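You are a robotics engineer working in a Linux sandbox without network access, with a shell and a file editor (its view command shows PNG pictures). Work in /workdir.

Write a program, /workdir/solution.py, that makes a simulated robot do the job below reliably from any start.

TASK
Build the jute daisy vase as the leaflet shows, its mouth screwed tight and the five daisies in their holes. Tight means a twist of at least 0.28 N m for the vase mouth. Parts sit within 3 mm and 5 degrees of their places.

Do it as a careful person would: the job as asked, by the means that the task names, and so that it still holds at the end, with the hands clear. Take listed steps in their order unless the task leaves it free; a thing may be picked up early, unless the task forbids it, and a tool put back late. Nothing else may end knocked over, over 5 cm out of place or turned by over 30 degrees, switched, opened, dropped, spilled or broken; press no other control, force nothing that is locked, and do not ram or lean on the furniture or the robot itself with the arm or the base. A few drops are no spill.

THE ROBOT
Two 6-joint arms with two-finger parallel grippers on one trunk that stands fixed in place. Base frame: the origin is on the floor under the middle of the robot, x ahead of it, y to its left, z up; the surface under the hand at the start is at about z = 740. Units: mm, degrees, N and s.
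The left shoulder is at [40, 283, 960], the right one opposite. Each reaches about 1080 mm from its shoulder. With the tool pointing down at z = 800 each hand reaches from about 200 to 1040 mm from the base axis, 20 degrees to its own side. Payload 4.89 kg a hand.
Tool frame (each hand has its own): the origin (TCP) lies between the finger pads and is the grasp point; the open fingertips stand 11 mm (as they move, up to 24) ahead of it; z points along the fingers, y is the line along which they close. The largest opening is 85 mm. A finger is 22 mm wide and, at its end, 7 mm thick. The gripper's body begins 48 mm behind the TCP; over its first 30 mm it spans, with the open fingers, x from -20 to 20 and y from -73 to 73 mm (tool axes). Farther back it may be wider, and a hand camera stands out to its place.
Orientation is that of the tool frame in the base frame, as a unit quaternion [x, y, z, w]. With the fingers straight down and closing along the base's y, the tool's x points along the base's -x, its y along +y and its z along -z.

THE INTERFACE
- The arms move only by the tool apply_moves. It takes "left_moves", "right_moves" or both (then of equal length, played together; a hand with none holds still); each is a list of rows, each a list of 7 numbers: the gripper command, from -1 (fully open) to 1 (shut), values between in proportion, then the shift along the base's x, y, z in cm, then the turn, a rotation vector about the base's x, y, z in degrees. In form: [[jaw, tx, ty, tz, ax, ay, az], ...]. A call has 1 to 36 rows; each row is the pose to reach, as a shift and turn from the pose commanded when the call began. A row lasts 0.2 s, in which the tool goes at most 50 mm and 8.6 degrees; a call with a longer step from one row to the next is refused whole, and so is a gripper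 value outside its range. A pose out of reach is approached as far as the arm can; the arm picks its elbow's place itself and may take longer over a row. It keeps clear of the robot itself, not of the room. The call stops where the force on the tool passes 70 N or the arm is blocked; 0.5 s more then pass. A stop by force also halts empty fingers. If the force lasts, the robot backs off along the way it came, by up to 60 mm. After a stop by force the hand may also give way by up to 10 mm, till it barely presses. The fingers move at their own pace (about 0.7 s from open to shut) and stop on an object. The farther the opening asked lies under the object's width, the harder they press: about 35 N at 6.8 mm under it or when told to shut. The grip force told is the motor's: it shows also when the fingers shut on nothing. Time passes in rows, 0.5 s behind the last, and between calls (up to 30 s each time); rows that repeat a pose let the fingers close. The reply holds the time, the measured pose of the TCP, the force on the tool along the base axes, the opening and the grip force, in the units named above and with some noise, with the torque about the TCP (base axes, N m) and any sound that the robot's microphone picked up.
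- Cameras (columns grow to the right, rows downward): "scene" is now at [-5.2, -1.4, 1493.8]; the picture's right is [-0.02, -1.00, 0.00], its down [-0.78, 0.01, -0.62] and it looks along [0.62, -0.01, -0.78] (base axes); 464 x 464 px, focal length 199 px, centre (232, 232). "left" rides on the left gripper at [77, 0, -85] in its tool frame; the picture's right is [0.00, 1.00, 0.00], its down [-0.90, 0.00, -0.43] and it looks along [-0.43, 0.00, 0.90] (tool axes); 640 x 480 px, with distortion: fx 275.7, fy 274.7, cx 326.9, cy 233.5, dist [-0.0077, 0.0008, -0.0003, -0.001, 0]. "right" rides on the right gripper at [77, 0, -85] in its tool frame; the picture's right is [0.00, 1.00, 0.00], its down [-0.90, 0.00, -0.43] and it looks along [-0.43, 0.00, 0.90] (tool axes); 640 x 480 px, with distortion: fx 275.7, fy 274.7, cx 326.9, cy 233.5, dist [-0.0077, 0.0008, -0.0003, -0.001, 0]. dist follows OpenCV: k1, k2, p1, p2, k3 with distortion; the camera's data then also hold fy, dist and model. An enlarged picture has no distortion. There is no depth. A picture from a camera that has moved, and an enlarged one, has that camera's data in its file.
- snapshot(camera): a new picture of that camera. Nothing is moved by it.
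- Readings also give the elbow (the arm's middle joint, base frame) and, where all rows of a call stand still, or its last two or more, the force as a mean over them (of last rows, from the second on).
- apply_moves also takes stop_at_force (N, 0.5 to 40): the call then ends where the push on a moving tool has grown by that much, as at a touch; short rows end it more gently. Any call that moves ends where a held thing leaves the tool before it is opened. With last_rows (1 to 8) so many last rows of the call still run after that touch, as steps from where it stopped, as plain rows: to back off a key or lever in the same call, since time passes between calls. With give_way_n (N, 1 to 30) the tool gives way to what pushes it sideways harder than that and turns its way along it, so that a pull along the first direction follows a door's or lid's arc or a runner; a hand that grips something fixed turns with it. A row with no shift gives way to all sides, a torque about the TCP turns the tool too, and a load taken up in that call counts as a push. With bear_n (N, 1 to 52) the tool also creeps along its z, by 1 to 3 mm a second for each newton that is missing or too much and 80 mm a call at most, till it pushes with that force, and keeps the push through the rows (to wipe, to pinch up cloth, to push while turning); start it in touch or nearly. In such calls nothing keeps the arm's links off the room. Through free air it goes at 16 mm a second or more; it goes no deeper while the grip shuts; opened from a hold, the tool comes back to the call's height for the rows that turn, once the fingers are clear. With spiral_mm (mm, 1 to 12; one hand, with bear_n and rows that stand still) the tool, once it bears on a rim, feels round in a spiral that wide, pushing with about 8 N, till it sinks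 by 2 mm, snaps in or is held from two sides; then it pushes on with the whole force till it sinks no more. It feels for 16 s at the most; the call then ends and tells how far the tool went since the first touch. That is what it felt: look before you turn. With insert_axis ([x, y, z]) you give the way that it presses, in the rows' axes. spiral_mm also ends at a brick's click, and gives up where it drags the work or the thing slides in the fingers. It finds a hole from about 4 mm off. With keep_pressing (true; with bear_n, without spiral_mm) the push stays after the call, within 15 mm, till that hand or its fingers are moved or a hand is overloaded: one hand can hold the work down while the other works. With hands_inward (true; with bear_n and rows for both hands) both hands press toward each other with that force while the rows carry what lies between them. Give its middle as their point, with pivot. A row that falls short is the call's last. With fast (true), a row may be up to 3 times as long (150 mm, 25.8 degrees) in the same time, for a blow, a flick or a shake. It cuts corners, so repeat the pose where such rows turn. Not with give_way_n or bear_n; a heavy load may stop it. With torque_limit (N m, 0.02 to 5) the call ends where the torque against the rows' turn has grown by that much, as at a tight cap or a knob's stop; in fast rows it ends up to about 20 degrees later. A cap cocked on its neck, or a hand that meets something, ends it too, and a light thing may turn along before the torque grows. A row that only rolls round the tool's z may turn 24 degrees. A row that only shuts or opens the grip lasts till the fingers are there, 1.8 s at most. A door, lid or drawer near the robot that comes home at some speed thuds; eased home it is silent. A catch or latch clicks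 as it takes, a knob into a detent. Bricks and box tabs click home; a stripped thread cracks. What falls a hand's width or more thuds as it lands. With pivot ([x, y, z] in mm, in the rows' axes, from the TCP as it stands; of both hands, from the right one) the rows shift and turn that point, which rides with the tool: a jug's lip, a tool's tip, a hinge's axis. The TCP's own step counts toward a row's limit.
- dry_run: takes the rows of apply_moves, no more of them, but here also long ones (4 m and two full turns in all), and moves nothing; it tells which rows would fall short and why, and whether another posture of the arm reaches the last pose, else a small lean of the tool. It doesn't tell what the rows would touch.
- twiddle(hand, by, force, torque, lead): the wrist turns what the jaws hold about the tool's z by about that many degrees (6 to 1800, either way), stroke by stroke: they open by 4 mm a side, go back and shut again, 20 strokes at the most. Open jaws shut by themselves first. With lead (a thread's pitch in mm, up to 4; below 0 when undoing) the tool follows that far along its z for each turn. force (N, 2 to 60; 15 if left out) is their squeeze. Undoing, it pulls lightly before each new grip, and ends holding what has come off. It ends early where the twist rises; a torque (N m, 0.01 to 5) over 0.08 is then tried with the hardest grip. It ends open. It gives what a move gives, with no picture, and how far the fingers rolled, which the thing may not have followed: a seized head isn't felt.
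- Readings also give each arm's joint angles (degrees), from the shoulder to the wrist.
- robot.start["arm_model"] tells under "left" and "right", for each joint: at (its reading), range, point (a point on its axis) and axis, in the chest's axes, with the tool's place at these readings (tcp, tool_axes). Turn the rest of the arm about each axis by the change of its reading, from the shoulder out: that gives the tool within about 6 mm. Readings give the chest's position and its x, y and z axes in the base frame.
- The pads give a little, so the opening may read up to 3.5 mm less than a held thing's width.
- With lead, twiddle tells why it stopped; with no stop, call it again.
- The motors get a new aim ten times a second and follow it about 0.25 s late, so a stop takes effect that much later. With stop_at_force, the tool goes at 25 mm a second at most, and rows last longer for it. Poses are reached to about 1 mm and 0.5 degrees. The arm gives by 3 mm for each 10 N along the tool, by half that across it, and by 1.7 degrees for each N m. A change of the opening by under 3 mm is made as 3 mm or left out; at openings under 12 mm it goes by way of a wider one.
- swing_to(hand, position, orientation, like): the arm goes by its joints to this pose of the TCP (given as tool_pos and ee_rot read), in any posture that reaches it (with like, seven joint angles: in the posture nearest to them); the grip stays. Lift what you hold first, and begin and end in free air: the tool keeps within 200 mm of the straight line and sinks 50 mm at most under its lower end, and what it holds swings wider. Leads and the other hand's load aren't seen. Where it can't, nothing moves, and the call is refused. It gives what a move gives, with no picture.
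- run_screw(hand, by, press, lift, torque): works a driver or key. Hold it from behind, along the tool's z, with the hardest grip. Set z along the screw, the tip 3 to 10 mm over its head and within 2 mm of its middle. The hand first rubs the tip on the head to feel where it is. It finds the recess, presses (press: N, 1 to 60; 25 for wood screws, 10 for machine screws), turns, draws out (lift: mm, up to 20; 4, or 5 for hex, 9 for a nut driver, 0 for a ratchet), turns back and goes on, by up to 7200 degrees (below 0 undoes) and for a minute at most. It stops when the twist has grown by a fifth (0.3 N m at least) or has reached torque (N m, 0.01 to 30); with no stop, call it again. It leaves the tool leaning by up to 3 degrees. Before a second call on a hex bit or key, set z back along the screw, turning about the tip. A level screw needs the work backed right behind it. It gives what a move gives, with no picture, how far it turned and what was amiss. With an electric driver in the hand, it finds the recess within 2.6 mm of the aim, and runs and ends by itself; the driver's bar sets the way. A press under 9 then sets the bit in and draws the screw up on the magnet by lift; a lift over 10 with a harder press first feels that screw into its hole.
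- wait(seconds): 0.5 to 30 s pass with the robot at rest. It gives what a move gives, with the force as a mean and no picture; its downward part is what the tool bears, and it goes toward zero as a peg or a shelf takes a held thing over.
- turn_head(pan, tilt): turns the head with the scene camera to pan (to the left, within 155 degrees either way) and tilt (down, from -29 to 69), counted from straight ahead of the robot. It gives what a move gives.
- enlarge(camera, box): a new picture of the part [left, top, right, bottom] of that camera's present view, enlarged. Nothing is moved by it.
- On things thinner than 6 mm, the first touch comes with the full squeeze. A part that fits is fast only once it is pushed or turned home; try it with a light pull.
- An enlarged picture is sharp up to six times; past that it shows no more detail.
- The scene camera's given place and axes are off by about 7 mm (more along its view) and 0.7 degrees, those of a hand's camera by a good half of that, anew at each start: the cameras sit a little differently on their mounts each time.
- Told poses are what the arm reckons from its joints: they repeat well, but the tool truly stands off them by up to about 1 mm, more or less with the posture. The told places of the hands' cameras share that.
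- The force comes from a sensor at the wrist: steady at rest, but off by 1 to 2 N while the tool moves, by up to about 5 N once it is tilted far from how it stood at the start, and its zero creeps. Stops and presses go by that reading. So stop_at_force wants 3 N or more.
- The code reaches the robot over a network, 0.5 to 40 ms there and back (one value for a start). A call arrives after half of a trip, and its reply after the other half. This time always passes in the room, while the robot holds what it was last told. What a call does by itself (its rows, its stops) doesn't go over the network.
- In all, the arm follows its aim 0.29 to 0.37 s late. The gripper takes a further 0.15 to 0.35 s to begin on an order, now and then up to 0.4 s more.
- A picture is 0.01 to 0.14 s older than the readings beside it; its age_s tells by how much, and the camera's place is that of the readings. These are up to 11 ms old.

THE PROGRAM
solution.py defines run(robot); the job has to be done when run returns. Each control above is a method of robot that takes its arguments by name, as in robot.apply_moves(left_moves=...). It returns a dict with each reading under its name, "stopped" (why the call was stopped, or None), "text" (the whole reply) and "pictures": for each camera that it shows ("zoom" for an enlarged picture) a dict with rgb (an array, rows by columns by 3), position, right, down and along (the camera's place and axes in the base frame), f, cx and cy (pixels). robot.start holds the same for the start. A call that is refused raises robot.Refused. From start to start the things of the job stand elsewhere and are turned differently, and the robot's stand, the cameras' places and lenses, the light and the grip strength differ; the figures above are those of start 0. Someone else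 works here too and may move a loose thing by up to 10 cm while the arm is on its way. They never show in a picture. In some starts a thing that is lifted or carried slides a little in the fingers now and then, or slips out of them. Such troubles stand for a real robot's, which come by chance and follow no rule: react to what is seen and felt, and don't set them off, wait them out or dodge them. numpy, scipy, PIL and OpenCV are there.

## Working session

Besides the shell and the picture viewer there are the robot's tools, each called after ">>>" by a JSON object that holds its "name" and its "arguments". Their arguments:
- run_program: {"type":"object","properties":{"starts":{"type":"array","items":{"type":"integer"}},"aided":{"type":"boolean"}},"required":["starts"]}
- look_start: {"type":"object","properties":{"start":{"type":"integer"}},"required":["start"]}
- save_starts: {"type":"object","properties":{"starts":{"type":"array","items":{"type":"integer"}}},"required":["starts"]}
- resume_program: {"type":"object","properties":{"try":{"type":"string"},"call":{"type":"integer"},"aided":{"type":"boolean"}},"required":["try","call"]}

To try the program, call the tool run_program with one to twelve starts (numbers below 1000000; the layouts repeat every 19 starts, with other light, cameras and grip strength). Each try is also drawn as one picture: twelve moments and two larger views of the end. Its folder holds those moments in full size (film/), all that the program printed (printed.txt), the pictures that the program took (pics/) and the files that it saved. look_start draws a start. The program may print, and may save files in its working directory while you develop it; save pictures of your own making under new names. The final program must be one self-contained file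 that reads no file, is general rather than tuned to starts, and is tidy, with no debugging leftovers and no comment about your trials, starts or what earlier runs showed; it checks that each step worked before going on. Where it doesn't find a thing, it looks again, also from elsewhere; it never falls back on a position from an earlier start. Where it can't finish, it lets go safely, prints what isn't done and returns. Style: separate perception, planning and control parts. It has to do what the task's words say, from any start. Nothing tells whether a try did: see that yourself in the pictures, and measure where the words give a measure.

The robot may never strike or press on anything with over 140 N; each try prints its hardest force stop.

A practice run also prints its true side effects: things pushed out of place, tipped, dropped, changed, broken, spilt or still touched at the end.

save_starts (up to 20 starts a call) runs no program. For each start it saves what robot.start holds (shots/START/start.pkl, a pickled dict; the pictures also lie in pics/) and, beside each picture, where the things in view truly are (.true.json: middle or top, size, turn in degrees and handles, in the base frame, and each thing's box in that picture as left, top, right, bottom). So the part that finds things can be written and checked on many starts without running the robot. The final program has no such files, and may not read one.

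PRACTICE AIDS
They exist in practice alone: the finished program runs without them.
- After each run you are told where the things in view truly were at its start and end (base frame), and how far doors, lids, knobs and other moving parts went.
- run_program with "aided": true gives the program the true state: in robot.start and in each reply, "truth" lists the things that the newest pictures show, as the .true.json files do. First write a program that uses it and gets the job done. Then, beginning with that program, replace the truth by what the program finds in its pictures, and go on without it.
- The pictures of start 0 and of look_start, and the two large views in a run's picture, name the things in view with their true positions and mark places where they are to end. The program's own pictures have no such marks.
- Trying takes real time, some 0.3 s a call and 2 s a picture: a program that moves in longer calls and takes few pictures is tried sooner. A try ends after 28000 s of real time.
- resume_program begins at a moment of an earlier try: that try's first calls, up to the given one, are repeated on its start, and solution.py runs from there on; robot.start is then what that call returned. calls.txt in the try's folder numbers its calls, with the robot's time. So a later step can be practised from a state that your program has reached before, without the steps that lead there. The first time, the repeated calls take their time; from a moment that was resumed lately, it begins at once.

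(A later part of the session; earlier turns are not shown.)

```bash
cd /workdir && cat src/36_parts.py src/38_close.py
```

```text
# ======================================================================================
# Perception: finding the loose parts
# ======================================================================================

COARSE_TO_FINE = (7, 5, 3.5, 2.5, 1.5, 1)
FAINT, SURE, CLEAR = 0.35, 0.45, 0.58    # scores of a fit


def tint_miss(views, part):
    """How unlike its kind's colour the top of a round part looks, in standard deviations; 0 if it isn't upright."""
    kind = part.kind
    if part.pose.axis[2] < 0.75:
        return 0.0
    radius = {"ring": (kind.radius + 12.3) / 2, "mouth": 27.6, "block": 11}[kind.shape]
    points = part.pose([radius * heading(a) + kind.top * Z for a in range(0, 360, 20)])
    tints = [np.median(view.camera.tint(view.sample(view.rgb, points[seen])), 0)
             for view in views for seen in [view.sees(points)] if seen.mean() > 0.5]
    spread = [0.06 + 0.1 * abs(kind.tint[0] - 0.2), 0.07, 0.25]
    return float(np.median(norm((np.array(tints) - kind.tint) / spread))) if tints else 9.0


def peaks(scores, apart, least):
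    rows, cols = np.nonzero((scores == ndimage.maximum_filter(scores, apart)) & (scores > least))
    return sorted(zip(rows, cols), key=lambda at: -scores[at])


def round_spots(views, world, centre, reach):
    """Places that edges run round on all sides, the clearest first."""
    step = 1.25
    grid = plane_grid(at_height(centre, BOARD_Z + 16), np.add(reach, 35), step)
    total, count = np.zeros(grid.shape[:2], complex), np.zeros(grid.shape[:2])
    for view in views:
        flat = cv2.GaussianBlur(np.log(view.sample(view.rgb, grid) + 20), (0, 0), 1.0)
        twice = np.sum((np.gradient(flat, axis=0) + 1j * np.gradient(flat, axis=1)) ** 2, 2)
        seen = cv2.erode(view.sees(grid).astype(np.uint8), np.ones((7, 7)))
        total, count = total + seen * twice / (np.abs(twice) + 0.04 ** 2), count + seen
    total /= np.maximum(count, 1)
    cells = plane_grid(np.zeros(3), (30, 30), step)
    bearing, away = np.arctan2(cells[..., 1], cells[..., 0]), norm(cells)
    sectors = []
    for k in range(6):
        mask = (away > 12) & (away < 31) & (np.floor(bearing / np.pi * 3) % 6 == k)
        sectors.append(sum(cv2.filter2D(layer, -1, mask * wave(2 * bearing) / mask.sum())
                           for layer, wave in ((total.real.copy(), np.cos), (total.imag.copy(), np.sin))))
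    scores = np.sort(sectors, 0)[:4].mean(0) * (np.min(world.fixture_distances(grid), 0) > 5)
    return [grid[at] for at in peaks(scores, 25, 0.06)[:22]]


def resting_poses(world, kind, spot):
    """The ways in which a round part may stand at a spot: level, or leaning off the board's edge."""
    local = world.board.local(spot)
    beyond = np.abs(local[:2]) - BOARD.high[:2]
    side = np.argmax(beyond)
    outward = world.board.rot[:, side] * np.sign(local[side])
    if beyond[side] < 8:
        yield Pose(at_height(spot, BOARD_Z - kind.bottom))
    if beyond[side] > 12:
        yield Pose(at_height(spot, TABLE_Z - kind.bottom))
    if -6 < beyond[side] < 32:
        for lean in (11, 23):
            yield Pose(at_height(spot, TABLE_Z + 5.5 - kind.bottom), turn(np.cross(Z, outward), lean))


def turned_over(kind, pose):
    """The other pose in which a round part's first body fills the same room."""
    return pose @ Pose((kind.bodies[0].low + kind.bodies[0].high) * Z, turn(X, 180))


def spun_onto_holes(views, pose):
    """The block's pose, turned about its axis so that the holes lie on dark spots, and how clearly they show."""
    facing = [view for view in views if angle_between(view.pose.pos - pose(BLOCK.top * Z), pose.axis) < 72]
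    if not facing:
        return pose, 0.0
    options = [pose @ Pose(rot=turn(Z, spin)) for spin in range(0, 90, 3)]
    holes = np.array([option([[*at, BLOCK.top] for at in HOLES.values()]) for option in options])
    greys = [cv2.GaussianBlur(view.rgb.mean(2), (0, 0), 1.0 / max(view.pixel_size(pose.pos), 0.1)) for view in facing]
    shades = seen_mean(facing, greys, holes)[:, 1:].mean(1) + 5
    return options[np.argmin(shades)], np.log(np.median(shades) / shades.min()) - 0.2


def fit_round(views, kind, start):
    """A round part near the start, which may be the other way up."""
    if kind is BLOCK:
        rough = fit_part(views, replace(BLOCK, bores=()), start, [5, 5, 2, 4, 4, 0], COARSE_TO_FINE[:4]).pose
        pose, _ = max((spun_onto_holes(views, way) for way in (rough, turned_over(kind, rough))), key=lambda fit: fit[1])
        return fit_part(views, kind, pose, [2, 2, 2, 3, 3, 5], COARSE_TO_FINE[3:])
    starts = [start, turned_over(kind, start)]
    if kind is not MOUTH:
        starts = [max(starts, key=lambda pose: pose.axis[2])]
    return max((fit_part(views, kind, pose, [5, 5, 2, 4, 4, 0], COARSE_TO_FINE) for pose in starts), key=lambda p: p.score)


def showing(views, point, most=4):
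    """The views that show a point best."""
    return sorted((view for view in views if view.sees(point[None])[0]), key=lambda v: norm(v.pose.pos - point))[:most]


def round_candidates(views, world, kinds, centre, reach):
    for spot in round_spots(views, world, centre, reach):
        near = showing(views, spot)
        for kind in kinds if len(near) > 1 else ():
            for start in resting_poses(world, kind, spot):
                if tint_miss(near, Part(kind, start)) < 4.5:
                    part = fit_round(near, kind, start)
                    part.score -= 0.1 * max(tint_miss(near, part) - 1.2, 0)
                    yield part


@lru_cache(maxsize=16)
def edge_field(view):
    """For each pixel, the edges close by: the cosine and sine of twice their direction, and their strength."""
    level = cv2.GaussianBlur(np.log(view.rgb + 20), (0, 0), 1.0)
    twice = np.sum((np.gradient(level, axis=1) + 1j * np.gradient(level, axis=0)) ** 2, 2)
    twice /= np.abs(twice) + 0.04 ** 2
    return cv2.GaussianBlur(np.dstack([twice.real, twice.imag, np.abs(twice)]).astype(np.float32), (0, 0), 1.5)


def rim_match(views, kind, centres, axis):
    """How well the rims of a round part lie along edges in the views, for each of some centres."""
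    body, rot = kind.bodies[0], frame(axis)
    outward = np.array([heading(a) for a in range(0, 360, 20)] * 2) @ rot.T
    ends = np.repeat([1, -1], 18)[:, None] * axis
    points = centres[:, None] + (body.radius - body.bevel) * outward + (body.high - body.low) / 2 * ends
    total, count = 0, 0
    for view in views:
        pixels, sight = view.project(points), view.pose.pos - points
        along = unit(view.project(points + np.cross(axis, outward)) - pixels + 1e-9) @ [1, 1j]
        shown = ((np.sum(sight * ends, -1) > 0) | (np.sum(sight * outward, -1) > 0)) * view.read(view.valid, pixels)
        match = -np.real(view.read(edge_field(view), pixels)[..., :2] @ [1, -1j] * along ** 2)
        total, count = total + (shown * match).sum(1), count + shown.sum(1)
    return total / np.maximum(count, 60)


def toppled_candidates(views, world, kind, centre, reach):
    """Fits of a round part that may lie at any tilt, where there are edges that nothing known explains."""
    body = kind.bodies[0]
    bare = without(views, world.fixture_hulls() + [hull for part in world.loose for hull in part.hulls(1)])
    spots = world.grounded(plane_grid(centre, reach, 4.0).reshape(-1, 3))
    spots = spots[world.distances(spots + 22 * Z)[1:].min(0) > 6]
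    busy = [cv2.GaussianBlur(edge_field(view)[..., 2] * view.valid, (0, 0), 12) for view in bare]
    spots = spots[np.argsort(-seen_mean(views, busy, spots + 25 * Z, 2))[:3000]]
    tries = []
    for tilt, count in ((0, 1), (22, 6), (45, 12), (68, 16), (90, 24)):
        slope = np.radians(tilt)
        rise = body.radius * np.sin(slope) + (body.high - body.low) / 2 * np.cos(slope)
        for yaw, lift in product(np.arange(0, 180 if tilt == 90 else 360, 360 / count), (0, 9, 18)[:1 + 2 * (tilt < 30)]):
            axis, centres = turn(Z, yaw) @ turn(Y, tilt) @ Z, spots + (rise + lift) * Z
            matches = rim_match(views, kind, centres, axis)
            tries += [(matches[k], centres[k], axis) for k in np.argsort(-matches)[:12]]
    tried = []
    for _, middle, axis in sorted(tries, key=lambda entry: -entry[0]):
        near = showing(views, middle)
        if len(tried) < 24 and len(near) > 1 and sum(norm(middle - other) < 30 for other in tried) < 4:
            tried.append(middle)
            start = Pose(middle - (body.low + body.high) / 2 * axis, frame(axis))
            part = fit_round(near, kind, fit_round(near, kind, start).pose)
            yield Part(kind, part.pose, part.score - 0.2)


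@lru_cache(maxsize=48)
def likeness(view, wanted=None):
    """For each pixel, how much it has the wanted tint, or without one, the green of a stem."""
    tint = view.camera.tint(cv2.GaussianBlur(view.rgb, (0, 0), 0.8)).astype(np.float32)
    if wanted is None:
        return np.clip(np.minimum(0.30 - tint[..., 0], -0.15 - tint[..., 1]) / 0.2, 0, 1)
    spread = [0.06 + 0.22 * abs(wanted[0] - 0.2), 0.09, 0.8]
    return np.exp(-np.sum(((tint - wanted) / spread) ** 2, -1) / 2).astype(np.float32)


def stem_lines(views, world, centre, reach):
    """The ends of the straight runs of points that are green in the views."""
    images = [likeness(view) for view in views]
    grid = plane_grid(centre, reach, 2.0).reshape(-1, 3)
    points = np.vstack([(grid + z * Z)[seen_mean(views, images, grid + z * Z, 2) > 0.48] for z in np.arange(-8, 100, 2.0)])
    points = points[world.distance(points) > -1]
    weights = seen_mean(views, images, points, 2) ** 4 if len(points) else None
    rng = np.random.default_rng(0)
    for _ in range(12):
        if len(points) < 10:
            return
        firsts = points[rng.choice(len(points), 200, p=weights / weights.sum())]
        apart = norm(firsts[:, None] - points)
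        seconds = points[np.argmax(((apart > 12) & (apart < 50)) * weights * rng.random(apart.shape), 1)]
        runs = []
        for first, way in zip(firsts, unit(seconds - firsts + 1e-6)):
            on_line = np.nonzero(norm(np.cross(points - first, way)) < 2.8)[0]
            on_line = on_line[np.argsort(points[on_line] @ way)]
            runs += np.split(on_line, np.nonzero(np.diff(points[on_line] @ way) > 7)[0] + 1)
        run = points[max(runs, key=lambda indices: weights[indices].sum())]
        middle = run.mean(0)
        way = np.linalg.svd(run - middle, full_matrices=False)[2][0]
        low, high = np.percentile((run - middle) @ way, [1, 99])
        if high - low > 12:
            yield middle + low * way, middle + high * way
        along = np.clip((points - middle) @ way, low - 6, high + 6)
        rest = norm(points - middle - along[:, None] * way) > 8
        points, weights = points[rest], weights[rest]


def daisy_match(views, kind, heads, ups):
    """How well the colours in the views suit a daisy at each of the given heads and directions."""
    across = unit(np.cross(ups, [0.3, 0.5, 0.8]))
    around = np.array([heading(a) for a in range(0, 360, 30)])
    rim = (kind.radius - 1.8) * (around[:, :1] * across[:, None] + around[:, 1:2] * np.cross(ups, across)[:, None])
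    petals = heads[:, None] + rim + np.resize([3, -3], (12, 1)) * ups[:, None]
    depths = np.append(np.linspace(-9, kind.bottom + 2.5, 12), kind.bottom - np.array([2.5, 5]))
    stems = heads[:, None] + depths[:, None] * ups[:, None]
    green, weight = 0, 0
    for view in views:
        sight = unit(view.pose.pos - stems)
        behind = np.sum((heads[:, None] - stems) * sight, -1) > 0
        hidden = behind & (norm(np.cross(heads[:, None] - stems, sight)) < kind.radius)
        shown = view.sees(stems) & ~hidden
        green, weight = green + shown * view.sample(likeness(view), stems), weight + shown
    stem = (green[:, :12].sum(1) + 1.5) / (weight[:, :12].sum(1) + 3)
    overrun = green[:, 12:].sum(1) / np.maximum(weight[:, 12:].sum(1), 2)
    head = seen_mean(views, [likeness(view, kind.tint) for view in views], petals, 2).mean(1)
    return np.sqrt(head * np.maximum(stem - 0.2 * overrun, 0))


def settle_daisy(views, kind, start, spread=4.0):
    """The pose near the start whose colours suit a daisy best."""
    rng = np.random.default_rng(0)
    ends = np.array([start.pos, start(kind.bottom * Z)])
    for size in spread * np.array([1, 0.8, 0.6, 0.4, 0.25]):
        slide = rng.normal(0, size, (200, 1, 1)) * start.axis
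        tries = ends + rng.normal(0, size, (200, 2, 3)) * 0.7 + slide
        scores = daisy_match(views, kind, tries[:, 0], unit(tries[:, 0] - tries[:, 1]))
        ends = tries[np.argsort(scores)[-10:]].mean(0)
    return Part(kind, Pose(ends[0], frame(ends[0] - ends[1])), scores.max())


def sunk_in(kind, depth):
    """What shows of a daisy that has so much of its stem in a hole."""
    head, stem = kind.bodies
    return replace(kind, bodies=(head, replace(stem, low=stem.low + depth)))


def fit_daisy(views, kind, start, sunk=0.0, spread=4.0):
    """The daisy near the start; so much of its stem may be sunk in a hole."""
    shown = sunk_in(kind, sunk)
    rough = settle_daisy(views, shown, start, spread)
    if rough.score < 0.3:
        return Part(kind, rough.pose, 0.0)
    fine = fit_part(views, shown, rough.pose, [2, 2, 2, 3, 3, 0], COARSE_TO_FINE[2:])
    match = daisy_match(views, shown, fine.pose.pos[None], fine.pose.axis[None])[0]
    return Part(kind, fine.pose, np.sqrt(fine.score * match))


def daisy_candidates(views, world, kinds, centre, reach):
    starts = [(kind, Pose(world.board([*hole, RACK.high[2] - RACK_HOLE_DEPTH - kind.bottom])), RACK_HOLE_DEPTH)
              for hole in RACK_HOLES for kind in kinds]
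    for ends in stem_lines(views, world, centre, reach):
        for (tip, neck), kind in product((ends, ends[::-1]), kinds):
            up = unit(neck - tip)
            heads = [tip - up * (kind.bottom + 1), neck + 6 * up]
            if norm(heads[0] - tip) > norm(heads[1] - tip) - 15:
                starts += [(kind, Pose(head, frame(up)), 0) for head in heads[:1 + (norm(heads[0] - heads[1]) > 6)]]
    for kind, start, sunk in starts:
        near = showing(views, start.pos, 5)
        if len(near) > 1 and daisy_match(near, kind, start.pos[None], start.axis[None])[0] > 0.1:
            yield fit_daisy(near, kind, start, sunk, 1.5 if sunk else 4.0)


def choose(candidates, wanted):
    """The best of the candidates that overlap no other of their sort, no more of a kind than wanted."""
    wanted, chosen = list(wanted), []
    for part in sorted(candidates, key=lambda p: -p.score):
        core = part.pose([0 * Z, 0.6 * part.kind.bottom * Z])
        alike = [other for other in chosen if (other.kind in DAISY_KINDS) == (part.kind in DAISY_KINDS)]
        if part.score >= FAINT and part.kind in wanted and all(other.distance(core).min() > 1.5 for other in alike):
            wanted.remove(part.kind)
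            chosen.append(part)
    return chosen


def without(views, hulls):
    """Copies of the views in which the given things are blanked out."""
    copies = [view.seen_from(view.pose) for view in views]
    for view, hull in product(copies, hulls):
        view.hide(hull)
    return copies


def find_parts(views, world, wanted, centre, reach, lost):
    """Those of the wanted kinds that the views show within reach of the centre. One of a lost kind may lie anyhow."""
    rounds = [kind for kind in ROUND_KINDS if kind in wanted]
    daisies = [kind for kind in DAISY_KINDS if kind in wanted]
    post = world.post.pose(Cylinder(-POST_HEIGHT + 20, 0, 15).surface())
    views = without(views, [post, *(hull for part in world.built for hull in part.hulls())])
    found = choose(round_candidates(views, world, rounds, centre, reach), wanted) if rounds else []
    green = [part.hulls(2)[0] for part in found if part.kind is RINGS[0]]
    found += choose(daisy_candidates(without(views, green), replace(world, loose=found), daisies, centre, reach), wanted)
    clear = [part for part in found if part.score > CLEAR]
    if lost in rounds and all(part.kind is not lost for part in clear):
        found = choose([*found, *toppled_candidates(views, replace(world, loose=clear), lost, centre, reach)], wanted)
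    return found


# ======================================================================================
# Perception: close looks at one part
# ======================================================================================

FINE = (3, 2, 1.2, 0.8, 0.5)


def refit(views, part):
    """A loose part, fitted anew near where it was seen. A ring may prove to be another one."""
    if part.kind.shape == "daisy":
        upright = part.pose.axis[2] > 0.95
        return fit_daisy(views, part.kind, part.pose, RACK_HOLE_DEPTH if upright else 0.0, 2.5)
    kinds = RINGS if part.kind in RINGS else [part.kind]
    return max((fit_closely(views, kind, part.pose) for kind in kinds), key=lambda seen: seen.score)


def fit_closely(views, kind, start):
    rough = fit_round(views, kind, start)
    fine = fit_part(views, kind, rough.pose, [1, 1, 1, 2, 2, 2 * (kind is BLOCK)], FINE[2:])
    fine.score -= 0.1 * max(tint_miss(views, fine) - 3, 0)
    return fine


def is_there(view, part):
    """Whether a view shows a part where it was measured."""
    return fit_part([view], part.kind, part.pose, [0.7, 0.7, 0.7, 1, 1, 1], FINE[1:]).score > 0.2


def fit_base(view, base):
    """The post's top or the mouth, fitted sideways in one view."""
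    above = {"post": -8, "mouth": 0}[base.kind.shape]
    return fit_part([view], base.kind, base.pose, [1.5, 1.5, 0, 0, 0, 0], (3, *FINE), above=above)


def block_offset(view, block):
    """How far, across its line of sight, a view shows the block from where it is thought to be."""
    axes = frame(block.pose.pos - view.pose.pos, Z)
    seen = fit_part([view], BLOCK, block.pose, [3, 3, 0, 0, 0, 0], (6, 4, *FINE), axes, above=2)
    return (seen.pose.pos - block.pose.pos) * (seen.score > 0.3)


def squash_matrix(kind, pose, tool, gap):
    """How the fingers flatten a part, in its own frame."""
    across = tool.rot[:, 1] @ pose.rot
    return np.eye(3) - kind.soft * max(1 - (gap + 0.3) / (2 * kind.radius), 0) * np.outer(across, across)


def fit_held(views, held, tool, gap):
    """A round part in the fingers, which may have slid or swung between the pads."""
    kind, start = held.kind, tool @ held.pose
    axes, squash = frame(start.axis, np.cross(tool.rot[:, 1], start.axis)), squash_matrix(kind, start, tool, gap)
    best = Part(kind, start)
    for swing, (x, z) in product((0, 12, -12, 28, -28), ((0, 0), (0, 7), (6, 0), (-6, 0))):
        pose = start.turned(turn(axes[:, 1], swing), start.pos).shifted(tool.rot @ [x, 0, z])
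        seen = fit_part(views, kind, pose, [3, 1, 3, 1.5, 5, 4 * (kind is BLOCK)], (4, *FINE), axes, squash=squash)
        best = seen if seen.score > best.score else best
        if best.score > 0.68:
            break
    return best


def stem_match(view, kind, heads, ups):
    """How green a view is along each of some stems, and not green beside them and past their tips."""
    stems = heads[:, None] + np.linspace(kind.bottom + 2, -10, 14)[:, None] * ups[:, None]
    aside = 4.2 * unit(np.cross(ups, heads - view.pose.pos))[:, None]
    past = heads[:, None] + (kind.bottom - np.array([1.5, 3.5]))[:, None] * ups[:, None]

    def green(points, unseen):
        shown = view.sees(points)
        return ((shown * view.sample(likeness(view), points)).sum(1) + unseen) / (shown.sum(1) + 1)

    return (0.8 * green(stems, 0.5) + 0.2 * green(stems[:, :2], 0.5) - 0.2 * green(past, 0)
            - 0.25 * (green(stems + aside, 0) + green(stems - aside, 0)))


def fit_held_daisy(views, held, tool, gap, slide, swing):
    """A daisy that is held by its head, and may have slid and swung by so much between the pads."""
    kind, start = held.kind, tool @ held.pose
    slides = plane_grid(np.zeros(3), (slide, slide), 1.5).reshape(-1, 3)[:, [0, 2, 1]] @ tool.rot.T
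    roughs = []
    for swings in np.arange(-swing, swing, 1.0).reshape(-1, 6):
        heads = np.tile(start.pos + slides, (len(swings), 1))
        ups = np.repeat([turn(tool.rot[:, 1], angle) @ start.axis for angle in swings], len(slides), 0)
        matches = np.mean([stem_match(view, kind, heads, ups) for view in views], 0) - 0.003 * norm(heads - start.pos)
        best = np.argmax(matches)
        roughs.append(Part(kind, Pose(heads[best], turn_onto(start.axis, ups[best]) @ start.rot), matches[best]))
    fits = []
    for rough in [Part(kind, start), *sorted(roughs, key=lambda part: -part.score)[:5]]:
        seen = fit_part(views, kind, rough.pose, [2, 2, 2, 2.5, 2.5, 0], FINE,
                        squash=squash_matrix(kind, rough.pose, tool, gap))
        stem = np.mean([stem_match(view, kind, seen.pose.pos[None], seen.pose.axis[None]) for view in views])
        fits.append(Part(kind, seen.pose, (seen.score + stem) / 2))
    tip = start(kind.bottom * Z)
    return max(fits, key=lambda part: part.score - 0.06 * norm(part.pose(kind.bottom * Z) - tip) / slide)


def fit_planted(views, kind, seat, others):
    """A daisy that should stand in its hole, where it can only lean. Other parts may hide some of it."""
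    shown, pivot = sunk_in(kind, HOLE_DEPTH), (kind.bottom + HOLE_DEPTH / 2) * Z

    def fit_from(start):
        def outline(eye):
            rows = outline_of(shown, eye + pivot) - np.pad(pivot, (0, 9))
            sight = start(rows[:, None, :3] + unit(eye - rows[:, :3])[:, None] * np.linspace(2, 70, 35)[:, None])
            return rows[np.all([other.distance(sight).min(1) > 1.5 for other in others], 0)]

        pose, score = fit_pose(views, outline, start, [0.2, 0.2, 0.7, 1.2, 1.2, 0], FINE[1:])
        return Part(kind, pose @ Pose(-pivot), score)

    leans = [turn(X, a) @ turn(Y, b) for a, b in product((-3, 0, 3), repeat=2)]
    return max((fit_from(Pose(seat(pivot), lean)) for lean in leans), key=lambda part: part.score)


def fit_built(views, kind, seat):
    """A round part that should sit in its seat, but may have stuck higher up."""
    spread = [0.3, 0.3, 4, 0.5, 0.5, 0] if kind.shape == "ring" else [1, 1, 4, 1.5, 1.5, 4 * (kind is BLOCK)]
    above = {"ring": 0, "mouth": -4, "block": 2}[kind.shape]
    bare = replace(kind, bores=kind.bores[:1]) if kind is MOUTH else kind
    start = spun_onto_holes(views, seat)[0] if kind is BLOCK else seat
    fits = [fit_part(views, bare, start.shifted(rise * Z), spread, FINE, above=above) for rise in (0, 5, 9, 14)]
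    best = max(fits, key=lambda part: part.score - 0.005 * abs(part.pose.pos[2] - seat.pos[2]))
    best = Part(kind, best.pose, best.score)
    best.score -= 0.1 * max(tint_miss(views, best) - 3, 0)
    return best


def sits_in(seen, seat, above=0.0):
    """Whether a part was seen in its seat, or at most so far above it. A daisy leans a little in its hole."""
    off, kind = seat.local(seen.pose.pos), seen.kind
    spin = (signed_angle(seat.rot[:, 0], seen.pose.rot[:, 0], Z) + 45) % 90 - 45
    least, aside, high = {"daisy": (0.42, 9, 4), "ring": (FAINT, 6, 5)}.get(kind.shape, (FAINT, 4, 3))
    return (seen.score > least and -high < off[2] < above + high and norm(off[:2]) < aside
            and angle_between(seen.pose.axis, Z) < 2 * high and (kind is not BLOCK or abs(spin) < 3.5))


def fit_caught(views, world, kind):
    """A part that has got caught on the top of the vase, level or cocked."""
    if kind.shape == "daisy":
        top = world.base_of(STEPS[-1]).pose(BLOCK.top * Z)
        fits = daisy_candidates(without(views, world.flowers()), world, [kind], top, (90, 90))
        return max((fit for fit in fits if fit.pose.pos[2] > top[2] - 30), key=lambda seen: seen.score,
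                   default=Part(kind, Pose(top)))
    top = at_height(world.post.pose.pos, world.vase_top())
    leans = [np.eye(3)] + [turn(heading(yaw), 14) for yaw in range(0, 360, 90)]
    starts = [Pose(top + (rise - kind.bottom) * Z, lean) for rise in (-12, -6, 0) for lean in leans]
    fits = [fit_closely(views, kind, start) for start in starts]
    return max((fit for fit in fits if fit.pose.axis[2] > 0), key=lambda seen: seen.score, default=Part(kind, Pose(top)))


def align_scene_camera(view, board, shown):
    """Finds how the head's camera sits off its told place, from where its picture has shown the board."""
    anchor = view.told
    inward = anchor.inverse() @ board

    def outline(eye):
        rows = board_outline(board.local(anchor.pos))
        return np.hstack([inward(rows[:, :3]), rows[:, 3:6] @ inward.rot.T, rows[:, 6:9] @ inward.rot.T, rows[:, 9:]])

    start = anchor.turned(turn_onto(board.pos - anchor.pos, shown.pos - anchor.pos), anchor.pos)
    seen, _ = fit_pose([view], outline, start, [5, 5, 8, 0.8, 0.8, 0.8], (18, 10, 6, 4))
    view.camera.correction = seen.inverse() @ anchor
    view.pose = view.told @ view.camera.correction
```

```bash
cd /workdir && cat src/50_motion.py src/52_grasps.py
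```

```text
# ======================================================================================
# Planning: the arm's reach, clearances and routes
# ======================================================================================

LEFT, RIGHT = 1, -1
DOWN = frame(-Z, -X)
UPPER_ARM, FOREARM, WRIST_OFFSET, WRIST_LINK, TOOL_LENGTH = 425.0, 392.2, 133.9, 99.7, 242.0
ROLL_LIMIT = 171.0
ROW_SHIFT, ROW_TURN = 45.0, 8.0
WIDE_BERTH = 18.0


def shoulder(side):
    return np.array([60.0, 420.0 * side, 960.0])


class Posture:
    """How an arm stands, elbow up, for each of some tool poses."""

    def __init__(self, side, poses):
        self.pos, self.rot = np.array([p.pos for p in poses]), np.array([p.rot for p in poses])
        axis = self.rot[:, :, 2]
        wrist = self.pos - TOOL_LENGTH * axis
        dx, dy, _ = (wrist - shoulder(side)).T
        yaw = np.arctan2(dy, dx) + np.arcsin(side * WRIST_OFFSET / np.maximum(np.hypot(dx, dy), WRIST_OFFSET))
        forward = np.column_stack([np.cos(yaw), np.sin(yaw), 0 * yaw])
        sideways = np.cross(Z, forward)
        self.link = unit(np.cross(axis, sideways) + 1e-9)
        self.roll = np.degrees(np.arctan2(np.sum(np.cross(self.rot[:, :, 0], self.link) * axis, 1),
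                                          -np.sum(self.rot[:, :, 0] * self.link, 1)))
        joint = wrist - WRIST_LINK * self.link
        out, up = np.sum((joint - shoulder(side)) * forward, 1), joint[:, 2] - shoulder(side)[2]
        self.stretch = np.hypot(out, up)
        self.reachable = ((out > 150) & (self.stretch < UPPER_ARM + FOREARM - 8) & (np.abs(self.roll) < ROLL_LIMIT)
                          & (np.abs(np.sum(axis * sideways, 1)) < 0.95))
        bend = np.arccos(np.clip((FOREARM ** 2 + self.stretch ** 2 - UPPER_ARM ** 2) / (2 * FOREARM * self.stretch), -1, 1))
        slope = (np.arctan2(up, out) - bend)[:, None]
        to_elbow, outer = -np.cos(slope) * forward - np.sin(slope) * Z, joint + 127 * side * sideways
        self.knuckles = np.stack([wrist + 55 * axis, wrist, wrist - 25 * axis, joint, (joint + outer) / 2, outer,
                                  outer + 90 * to_elbow, outer + 180 * to_elbow], 1)


@lru_cache(maxsize=16)
def hand_points(gap):
    """Points on the fingers and on the rest of the hand, in the tool frame."""
    fingers = [box.surface(7.5 if k < 4 else 13) for k, box in enumerate(finger_boxes(gap))]
    palm = plane_grid(HAND_BOXES[0].high[2] * Z, (10, 10), 10).reshape(-1, 3)
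    return np.vstack(fingers), np.vstack([palm, *(box.surface(20) for box in HAND_BOXES)])


def clearances(world, posture, gap, without=(), load=None):
    """For each pose, a row with its distances from the things around."""
    def placed(points):
        return points @ posture.rot.transpose(0, 2, 1) + posture.pos[:, None]

    fingers, body = hand_points(round(gap))
    rows = [world.distances(placed(fingers), without).min(2), world.distances(placed(body), without).min(2) - 2,
            world.distances(posture.knuckles, without).min(2) - 65]
    if load is not None:
        rows.append(world.distances(placed(np.vstack(load.hulls())), without).min(2))
    return np.vstack(rows).T


def room(world, side, poses, gap, without=(), load=None):
    """The least clearance of each pose; far below zero if the arm can't reach it."""
    posture = Posture(side, poses)
    return np.where(posture.reachable, clearances(world, posture, gap, without, load).min(1), -999.0)


def glide(side, start, goal, shift=ROW_SHIFT):
    """Rows along a straight line, turning the way that keeps the last joint within its range."""
    rolls = Posture(side, [start, goal]).roll

    def between(count):
        shares = np.arange(1, count + 1) / count
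        poses = [Pose(start.pos + t * (goal.pos - start.pos), frame(start.axis + t * (goal.axis - start.axis)))
                 for t in shares]
        spins = rolls[0] + shares * (rolls[1] - rolls[0]) - Posture(side, poses).roll
        return [pose @ Pose(rot=turn(Z, spin)) for pose, spin in zip(poses, spins)]

    rough = [start] + between(10)
    angle = 10 * max(turn_between(a.rot, b.rot) for a, b in zip(rough, rough[1:]))
    return between(int(max(norm(goal.pos - start.pos) / shift, angle / ROW_TURN)) + 1)


def rest_of(side, poses, now):
    """The rows that are left of a way on which the tool has halted."""
    nearest = np.argmin([norm(pose.pos - now.pos) + 5 * turn_between(pose.rot, now.rot) for pose in poses])
    return glide(side, now, poses[nearest], 20.0) + poses[nearest + 1:]


def home(side):
    """Where a hand waits, out of the other's way."""
    return Pose([440, 530 * side, 1050], DOWN)


def exits(side, pose):
    """Ways to leave a pose, as a first rise and then a level shift toward the arm's shoulder or side."""
    inward = unit(at_height(shoulder(side) - pose.pos, 0))
    shifts = (0 * inward, 60 * inward, 130 * inward, 220 * inward, 110 * side * Y, 90 * inward + 150 * side * Y)
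    return list(product((40, 0), shifts))


def way_out(pose, height, rise, shift):
    return [pose, Pose(at_height(pose.pos, min(pose.pos[2] + rise, height)), pose.rot),
            Pose(at_height(pose.pos, height) + shift, pose.rot)]


def route(world, side, start, goal, gap, load=None):
    """Rows that take the tool clear of everything to the goal, or None.

    The clearance asked for grows with the distance from either end.
    """
    margins = room(world, side, [start, goal], gap, load=load) - 1.5
    checked = {}

    def is_free(a, b, growth):
        key = (a.pos.tobytes(), b.pos.tobytes(), a.rot.tobytes(), b.rot.tobytes())
        if key not in checked:
            rows = glide(side, a, b, 12.0)
            checked[key] = (room(world, side, rows, gap, load=load),
                            norm(np.array([row.pos for row in rows])[:, None] - [start.pos, goal.pos]))
        free, away = checked[key]
        return np.all(free > np.clip((margins + growth * away).min(1), -20, WIDE_BERTH))

    def detour(option):
        lift, *ends = option
        return 2 * lift + sum(norm(shift) + 3 * (40 - rise) for rise, shift in ends)

    ways = [[start, goal]]
    for lift, out, back in sorted(product((0, 35, 70, 110, 160), exits(side, start), exits(side, goal)), key=detour):
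        height = max(start.pos[2], goal.pos[2]) + lift
        ways.append(way_out(start, height, *out) + way_out(goal, height, *back)[::-1])
    for growth, way in product((0.25, 0), ways):
        legs = [(a, b) for a, b in zip(way, way[1:]) if not (np.array_equal(a.pos, b.pos) and np.array_equal(a.rot, b.rot))]
        if all(is_free(a, b, growth) for a, b in sorted(legs, key=lambda leg: np.any(leg[0].rot != leg[1].rot))):
            return [pose for a, b in legs for pose in (*glide(side, a, b), b)] or [goal]
    return None


def can_get_to(world, side, pose, gap):
    return route(world, side, home(side), pose, gap) is not None


def nearest_free(world, side, pose, gap, margin=20.0):
    """The pose itself or one shifted up, back or toward the arm's own side, that has room."""
    shifts = sorted(product((0, -40, -80, -130), (0, 40 * side, 80 * side, 130 * side), (0, 30, 60, 100)), key=norm)
    options = [pose.shifted(np.array(shift, float)) for shift in shifts]
    free = np.nonzero(room(world, side, options, gap) > margin)[0]
    return options[free[0]] if len(free) else None


def camera_pose(place, target, yaw):
    """The tool pose that has the camera at a place, with the target in the part of its picture that is free."""
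    rot = turn(Z, yaw) @ DOWN
    rot = turn_onto(rot @ turn(Y, -7) @ Z, target - place) @ rot
    return Pose(place - rot @ MOUNT.pos, rot)


def survey_poses(side, centre):
    """Four views over one half of the board, from all its sides."""
    views = (((10, 400), (0, 300), -90), ((-130, 310), (-25, 290), 0), ((-130, 70), (-25, 100), 0), ((10, 90), (0, 170), 90))
    return [camera_pose(centre + [place[0], side * place[1], 320], centre + [aim[0], side * aim[1], 0], side * yaw)
            for place, aim, yaw in views]


def look_poses(world, side, tool, target, gap):
    """Two poses near a tool pose, from which the camera sees the target from different sides."""
    options, costs = [], []
    for upright, back, ahead, aside in product((0, 0.5, 1), (115, 160), (0, 45, -35), (-55, 0, 55)):
        rot = turn_onto(tool.axis, unit(tool.axis - upright * (tool.axis + Z))) @ tool.rot
        options.append(Pose(target - rot @ [ahead, aside, back], rot))
        costs.append(12 * abs(upright - 0.5) + 0.3 * (back - 115) + 0.3 * abs(ahead))
    eyes = np.array([option(MOUNT.pos) for option in options])
    sight = target + unit(eyes - target)[:, None] * np.linspace(35, 190, 16)[:, None]
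    costs = np.array(costs) + 60 * (world.distance(sight).min(1) < 14) + 999 * (room(world, side, options, gap) < 15)
    costs += 0.5 * np.maximum(Posture(side, options).stretch - 770, 0)
    worth = 4 * np.minimum(angle_between((eyes - target)[:, None], eyes - target), 28) - costs - costs[:, None]
    for _ in range(6):
        pair = np.unravel_index(np.argmax(worth), worth.shape)
        if worth[pair] < -500:
            break
        barred = [k for k in pair if not can_get_to(world, side, options[k], gap)]
        if not barred:
            return [options[k] for k in pair]
        worth[barred] = worth[:, barred] = -999
    return None

# ======================================================================================
# Planning: grasps and places
# ======================================================================================

APPROACH = 38.0
TIP_DEPTHS = {"ring": (6, 3), "mouth": (5, 2), "block": (-3.5, -6), "daisy": (8, 5, 2.5)}


@dataclass
class Grasp:
    side: int
    tool: Pose
    width: float
    opening: float
    slant: float         # from the tool's z to the part's downward axis, toward the camera's side
    cost: float


@dataclass
class Plan:
    grasp: Grasp
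    builds: bool         # else the part is only put down where it can be taken better


def grip_ways(kind, any_way):
    """The tool's slant and twist against the part, with the sites for the fingertips that go with them.

    A site is the width gripped, a height on the part's axis, depth and slide of the tips from there, and a cost.
    """
    body = kind.bodies[0]
    sites = [(2 * body.radius, (body.low + body.high) / 2, depth, 0, 0.4 * k)
             for k, depth in enumerate(TIP_DEPTHS["ring" if any_way and kind is BLOCK else kind.shape])]
    if any_way and kind.shape == "daisy":
        stem = kind.bodies[1]
        sites += [(2 * stem.radius, height, depth, slide, 1 + 0.01 * abs(height) + 0.1 * abs(slide))
                  for height in (-22, stem.low + 12) for depth, slide in ((4, 0), (2, -6), (2, 6))]
        faces = [(body.high - body.low, 0, -4.5, slide, 1.5 + 0.1 * abs(slide)) for slide in (0, -5, 5)]
        yield from ((90, twist, faces) for twist in (90, -90))
    yield from ((slant, 0, sites) for slant in range(-180, 180, 10))


def slant_cost(kind, slant, any_way):
    """How badly a grasp at this slant suits building the part in, or putting it down."""
    if any_way and kind.shape == "daisy":
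        return ((abs(slant) - 80) / 45) ** 2 if 20 <= abs(slant) <= 140 else np.inf
    if any_way:
        off = min(abs(slant), 180 - abs(slant)) if kind.shape == "ring" else abs(slant)
        return (off / 45) ** 2 if off <= 150 else np.inf
    if kind.shape == "daisy":
        return ((slant - 50) / 25) ** 2 if 20 <= slant <= 80 else np.inf
    return (slant / 12) ** 2 if abs(slant) <= 30 else np.inf


def grasps(world, side, part, any_way, near=None):
    """The grasps that have room, the best first."""
    kind, options = part.kind, []
    base = frame(-part.pose.axis, Z if abs(part.pose.axis[2]) < 0.99 else X)
    spins = range(0, 360, 30 if any_way and abs(part.pose.axis[2]) > 0.9 else 10)
    for (slant, twist, sites), spin in product(grip_ways(kind, any_way), spins):
        rot = base @ turn(Z, spin) @ turn(Y, -slant) @ turn(Z, twist)
        lean, bank = np.degrees([np.arccos(np.clip(-rot[2, 2], -1, 1)), np.arcsin(np.clip(rot[2, 1], -1, 1))])
        cost = slant_cost(kind, slant, any_way) + (lean / 45) ** 2 + (bank / 20) ** 2
        if lean > 62 or abs(bank) > 42 or cost == np.inf:
            continue
        if near is not None:
            cost += turn_between(rot, near.rot) / 60
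        for failed in world.failed:
            if failed.side == side and norm(failed.tool.pos - part.pose.pos) < 100:
                cost += 0.7 + 2 * np.exp(-(turn_between(rot, failed.tool.rot) / 30) ** 2)
        for (width, height, depth, slide, extra), spare in product(sites, (16, 9)):
            tool = Pose(part.pose(height * Z) + rot @ [slide, 0, depth - tip_ahead(width)], rot)
            options.append(Grasp(side, tool, width, width + spare, slant, cost + extra + 0.6 * (spare < 16)))
    if not options:
        return []
    posture = Posture(side, [grasp.tool for grasp in options])
    for grasp, roll, stretch in zip(options, posture.roll, posture.stretch):
        grasp.cost += (abs(roll) / 150) ** 4 + (stretch / 790) ** 12
    options = [grasp for grasp, ok in zip(options, posture.reachable) if ok]
    for backed, shut in ((0, True), (0, False), (12, False), (APPROACH, False)):
        kept = []
        for gap in {grasp.width if shut else grasp.opening for grasp in options}:
            group = [grasp for grasp in options if (grasp.width if shut else grasp.opening) == gap]
            posture = Posture(side, [grasp.tool @ Pose(-backed * Z) for grasp in group])
            rows = clearances(world, posture, gap, [part] if shut else [])
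            for grasp, row, ok in zip(group, rows, posture.reachable):
                if ok and row.min() > 1.2:
                    grasp.cost += (backed == 0) * 3 * np.exp(-row / 2.5).sum()
                    kept.append(grasp)
        options = kept
    return sorted(options, key=lambda grasp: grasp.cost)


def free_seat(world, step):
    """Where this step's part is to sit; of two free holes, the one that its twin would reach worse."""
    base = world.base_of(step)
    seats = [base.pose @ Pose(place) for place in step.places]
    taken = [part.pose(part.kind.bottom * Z) for part in world.built if part.kind is step.kind]
    seats = [seat for seat in seats if all(norm((seat.pos - tip)[:2]) > 10 for tip in taken)]
    side = RIGHT if any(part.kind is step.kind and part.pose.pos[1] < 0 for part in world.loose) else LEFT
    return max(seats, key=lambda seat: norm(seat.pos - shoulder(side)))


def final_seat(world, step):
    """Where this step's part sits in the end; the mouth is first set on its thread."""
    return free_seat(world, step).shifted(-THREAD_LENGTH * (step.kind is MOUTH) * Z)


def hover_shift(world, kind, seat, tool):
    """From the seat to where the held part and what it goes on can be seen in one picture."""
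    up = (world.vase_top() + 9 - seat.pos[2] - kind.bottom) * Z
    if kind.shape == "daisy":
        return up
    return up + 6 * Z - unit(at_height(tool.rot[:, 0], 0)) * (kind.radius + (34 if kind is BLOCK else 20))


def lowest_stand(world, side, tool, gap):
    """How far above this pose the hand has to stay for want of room."""
    lifts = np.arange(0, 70, 1.0)
    free = room(world, side, [tool.shifted(lift * Z) for lift in lifts], gap) > 2.5
    return lifts[free][0] if free.any() else np.inf


def seat_spin(world, side, held, seat, roll, margin):
    """The seat turned about its axis as suits the hand best, or None. held is in the tool frame."""
    kind = held.kind
    options = [seat @ Pose(rot=turn(Z, spin)) for spin in range(0, 360, 90 if kind is BLOCK else 10)]
    tools = [option @ held.pose.inverse() for option in options]
    posture = Posture(side, tools)
    costs = np.abs(posture.roll - roll) / 200 + (np.abs(posture.roll) / 150) ** 4
    if kind.shape == "daisy":
        off_side = angle_between(posture.rot[:, :, 1], side * X)
        costs += np.where(off_side < 45, (off_side / 20) ** 2, np.inf)
    costs[~posture.reachable] = np.inf
    best, least = None, np.inf
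    for k in np.argsort(costs):
        if costs[k] >= least:
            break
        tool = tools[k]
        low = tool.shifted(max(0, world.post.pose.pos[2] - 50 - seat.pos[2]) * Z) if kind.shape == "ring" else tool
        way_in = [low.shifted(2 * Z), low.shifted(12 * Z), tool.shifted(hover_shift(world, kind, seat, tool))]
        free = min(room(world, side, way_in, 2 * kind.radius - 6 * kind.soft).min(),
                   room(world, side, [way_in[0], low @ Pose(-APPROACH * Z)], 2 * kind.radius + 8).min())
        cost = costs[k] + 0.6 * max(5 - free, 0)
        if free > margin and cost < least:
            best, least = options[k], cost
    return best


def free_spots(world, kind):
    """Level spots with much room around them that both hands reach."""
    spots = world.grounded(world.board(plane_grid([-60, 0, 0], (150, 300), 20.0).reshape(-1, 3)))
    beyond = (np.abs(world.board.local(spots)[:, :2]) - BOARD.high[:2]).max(1)
    size = max(kind.radius, (kind.top - kind.bottom) / 2)
    space = world.distances(spots + 12 * Z)[1:].min(0) - size
    stretch = np.max([Posture(side, [Pose(spot, DOWN) for spot in spots]).stretch for side in (LEFT, RIGHT)], 0)
    worth = np.minimum(space, 75) - 0.3 * np.maximum(stretch - 700, 0) - 0.04 * norm(spots - world.board.pos)
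    worth -= 999 * (np.abs(beyond) < size + 8)
    for _ in range(3):
        spot = spots[np.argmax(worth)]
        worth -= 999 * (norm(spots - spot) < 50)
        yield spot


def rest_tilts(kind, handy):
    """How far a part's axis is off the upright when it lies handy for building in, or just anyhow."""
    if kind.shape == "daisy":
        stem = kind.bodies[1]
        return [np.degrees(np.arctan2(stem.high - stem.low, kind.radius - stem.radius)) if handy else 40]
    return [0, 180][:1 + (kind.shape == "ring")] if handy else [90]


def laid(kind, spot, axis):
    """The pose in which a part with its axis this way touches a level spot."""
    hull = np.vstack(Part(kind, Pose(rot=frame(axis))).hulls())
    return Pose(spot - at_height((hull.min(0) + hull.max(0)) / 2, hull[:, 2].min() - 0.5), frame(axis))


def rest_pose(world, side, held, width, handy):
    """A pose in which the held part can be put down, or let drop a little, or None."""
    kind = held.kind
    axes = [turn(Z, yaw) @ turn(Y, tilt) @ Z for tilt in rest_tilts(kind, handy) for yaw in range(0, 360, 30)]
    for drop, spot in product((0, 4, 10), free_spots(world, kind)):
        lying = [laid(kind, spot + drop * Z, axis) for axis in np.unique(np.round(axes, 6) + 0.0, axis=0)]
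        options = [pose @ Pose(rot=turn(Z, spin)) for pose in lying for spin in range(0, 360, 15)]
        tools = [option @ held.pose.inverse() for option in options]
        posture = Posture(side, tools)
        lean = angle_between(posture.rot[:, :, 2], -Z)
        costs = (lean / 45) ** 2 + (posture.rot[:, 2, 1] / 0.2) ** 2 + (posture.roll / 150) ** 4
        order = [k for k in np.argsort(costs) if posture.reachable[k] and lean[k] < 65 and costs[k] < 9][:30]
        if order:
            free = np.min([room(world, side, [tools[k] for k in order], gap) for gap in (width, width + 12)], 0)
            if free.max() > 1.5:
                return options[order[np.argmax(free > 1.5)]]
    return None


def first_distinct(options, count):
    """The first grasps of the list that differ in slant, width or depth."""
    distinct = {}
    for grasp in options:
        distinct.setdefault((grasp.slant, grasp.width, round(grasp.tool.pos[2] / 4)), grasp)
    return list(distinct.values())[:count]


def plan_move(world, step, part, sides, near=None):
    """How to build a part in; if it can't be taken so, how to put it down where it can, or can be turned over."""
    others = replace(world, loose=[other for other in world.loose if other is not part])
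    for builds in (True, False) if step else (False,):
        options = [grasp for side in sides for grasp in first_distinct(grasps(world, side, part, not builds, near), 25)]
        options.sort(key=lambda grasp: grasp.cost + 0.5 * sides.index(grasp.side))
        for handy, grasp in product((True, False)[:2 - builds], options):
            held, side = Part(part.kind, grasp.tool.inverse() @ part.pose), grasp.side
            if builds:
                goal = seat_spin(others, side, held, free_seat(others, step), Posture(side, [grasp.tool]).roll[0], 2.5)
            else:
                goal = rest_pose(others, side, held, grasp.width, handy)
            if goal is not None and can_get_to(world, side, grasp.tool @ Pose(-APPROACH * Z), grasp.opening):
                return Plan(grasp, builds)
    return None
```

```bash
cd /workdir && cat src/60_control.py
```

```text
# ======================================================================================
# Control: the arms and the cameras
# ======================================================================================

STROKE_END = 162.0      # the wrist's roll, either way, while it screws


class Trouble(Exception):
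    """Something did not go as planned; the table has to be looked at again."""


class Unfinished(Exception):
    """The job can't be taken any further."""


def zoom_box(camera, focal, centre, size, points):
    """The part of a camera's picture that holds the points, at no more than sixfold enlargement."""
    local = camera.local(points)
    pixels = local[:, :2] / np.maximum(local[:, 2:], 20) * focal + centre
    low, high = np.clip([pixels.min(0) - 8, pixels.max(0) + 8], 0, size)
    half = size * np.clip(np.max((high - low) / size), 1 / 5.9, 1) / 2
    middle = np.clip((low + high) / 2, half, size - half)
    return [int(round(v)) for v in (*(middle - half), *(middle + half))]


class Head:
    def __init__(self, robot):
        self.robot, self.camera = robot, Camera("scene")
        robot.turn_head(pan=0.0, tilt=45.0)
        picture = robot.snapshot(camera="scene")["pictures"]["scene"]
        self.whole = View(picture, self.camera)

    def look(self, points):
        whole = self.whole
        box = zoom_box(whole.told @ self.camera.correction, whole.f, whole.centre, np.array(whole.valid.shape[::-1]), points)
        return View(self.robot.enlarge(camera="scene", box=box)["pictures"]["zoom"], self.camera)


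class Arm:
    def __init__(self, robot, side):
        self.robot, self.side = robot, side
        self.name = "left" if side == LEFT else "right"
        self.camera = Camera(self.name)
        self.asked_gap = MAX_GAP
        self.held = None        # the part in the fingers, in the tool frame
        self.read(robot.start)
        self.aim = self.pose.pos    # where the tool is reckoned to have been told to go

    def read(self, reply):
        def value(key):
            return np.array(reply[f"{self.name}_{key}"], float)

        self.pose = Pose(value("tool_pos"), Rotation.from_quat(value("ee_rot")).as_matrix())
        self.force, self.torque = value("ft_force"), value("ft_torque")
        self.gap, self.squeeze = float(value("finger_gap")), float(value("grasp_force"))
        return reply

    @property
    def roll(self):
        return Posture(self.side, [self.pose]).roll[0]

    def send(self, poses, **options):
        """One call of rows. The reading scatters about the aim, so only a part of their difference is made up for."""
        jaw = float(np.clip(1 - 2 * self.asked_gap / MAX_GAP, -1, 1))
        rows = [[jaw, *((pose.pos - self.aim) / 10).tolist(), *rotation_vector(pose.rot @ self.pose.rot.T).tolist()]
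                for pose in poses]
        stopped = self.read(self.robot.apply_moves(**{f"{self.name}_moves": rows}, **options))["stopped"]
        miss = self.pose.pos - poses[-1].pos
        self.aim = self.pose.pos - (0 if stopped or norm(miss) > 2 else 0.65 * miss)
        return stopped

    def still(self, count):
        return [Pose(self.aim, self.pose.rot)] * count

    def play(self, poses, **options):
        """Runs through the poses. Returns why it was stopped, or None."""
        alarms = 0
        while poses:
            stopped = self.send(poses[:36], **options)
            alarm = bool(stopped) and "left the tool" in stopped and alarms < 4
            if alarm and self.held is not None:
                self.send(self.still(3))
            if self.held is not None and not self.grips():
                self.held = None
                raise Trouble("it slipped out of the fingers")
            if stopped and not alarm:
                return stopped
            alarms += alarm
            poses = rest_of(self.side, poses, self.pose) if alarm else poses[36:]
        return None

    def move(self, goal, shift=ROW_SHIFT):
        rows = glide(self.side, self.pose, goal, shift)
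        return self.play(rows + rows[-1:])

    def feel(self, goal, force):
        """Goes slowly to the goal, and stops at a touch. Tells whether there was one."""
        return self.play(glide(self.side, self.pose, goal, 5.0), stop_at_force=force) is not None

    def creep(self, goal, force, steps):
        """Like feel, but straight down onto the goal, and in steps."""
        rise = (self.pose.pos[2] - goal.pos[2]) * Z
        return any(self.feel(goal.shifted(share * rise), force) for share in np.linspace(1, 0, steps + 1)[1:])

    def feel_round(self, force, width):
        """Presses the held part down lightly and moves it in a spiral till it finds its way in."""
        self.play(self.still(4), bear_n=force, spiral_mm=width, insert_axis=[0, 0, -1])

    def set_gap(self, gap):
        self.asked_gap = min(gap, MAX_GAP)
        for _ in range(5):
            before = self.gap
            stopped = self.send(self.still(2))
            if not stopped and (abs(self.gap - self.asked_gap) < 1 or abs(self.gap - before) < 0.5):
                return

    def grips(self):
        return self.squeeze > 0.7 and self.gap > 0.8

    def grip(self, width, under):
        """Shuts the fingers to so much under a width. Tells whether a thing of about that width is between them."""
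        self.set_gap(max(width - under, 0))
        return self.grips() and width - under < self.gap < width + 4

    def release(self, spare):
        """Opens the fingers to so much more than the held part's width."""
        width = 2 * self.held.kind.radius if self.held is not None and self.gap > 13 else self.gap
        self.held = None
        self.set_gap(max(width + spare, 13))

    def look(self, points=None):
        """A picture of the hand's camera, enlarged on the points or else on what the fingers leave free."""
        box = [70, 0, 582, 384]
        if points is not None:
            box = zoom_box(self.pose @ MOUNT @ self.camera.correction, HAND_FOCAL, HAND_CENTRE, HAND_SIZE, points)
        view = View(self.robot.enlarge(camera=self.name, box=box)["pictures"]["zoom"], self.camera)
        view.hide_hand(self.pose, self.gap)
        return view

    def screwed(self, degrees):
        return self.pose @ Pose(THREAD_PITCH * degrees / 360 * Z, turn(Z, degrees))

    def screw(self, degrees, pace, torque):
        """Turns clockwise along the thread, by pace a row. Tells whether the torque ended it."""
        angles = np.linspace(0, degrees, int(degrees / pace) + 2)[1:]
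        return self.send([self.screwed(angle) for angle in (*angles, degrees)], torque_limit=torque) is not None

    def wind_up(self, torque):
        """Screws on slowly till the wrist bears a torque at rest, or can't roll on. Returns the most that it bore."""
        most = 0.0
        for _ in range(25):
            if most >= torque or self.roll > STROKE_END - 35:
                break
            if self.screw(34, 1.0, torque):
                for _ in range(4):
                    self.send([self.screwed(0.75)] * 3)
                    most = max(most, abs(self.torque @ self.pose.axis))
                    if most >= torque:
                        break
        return most
```

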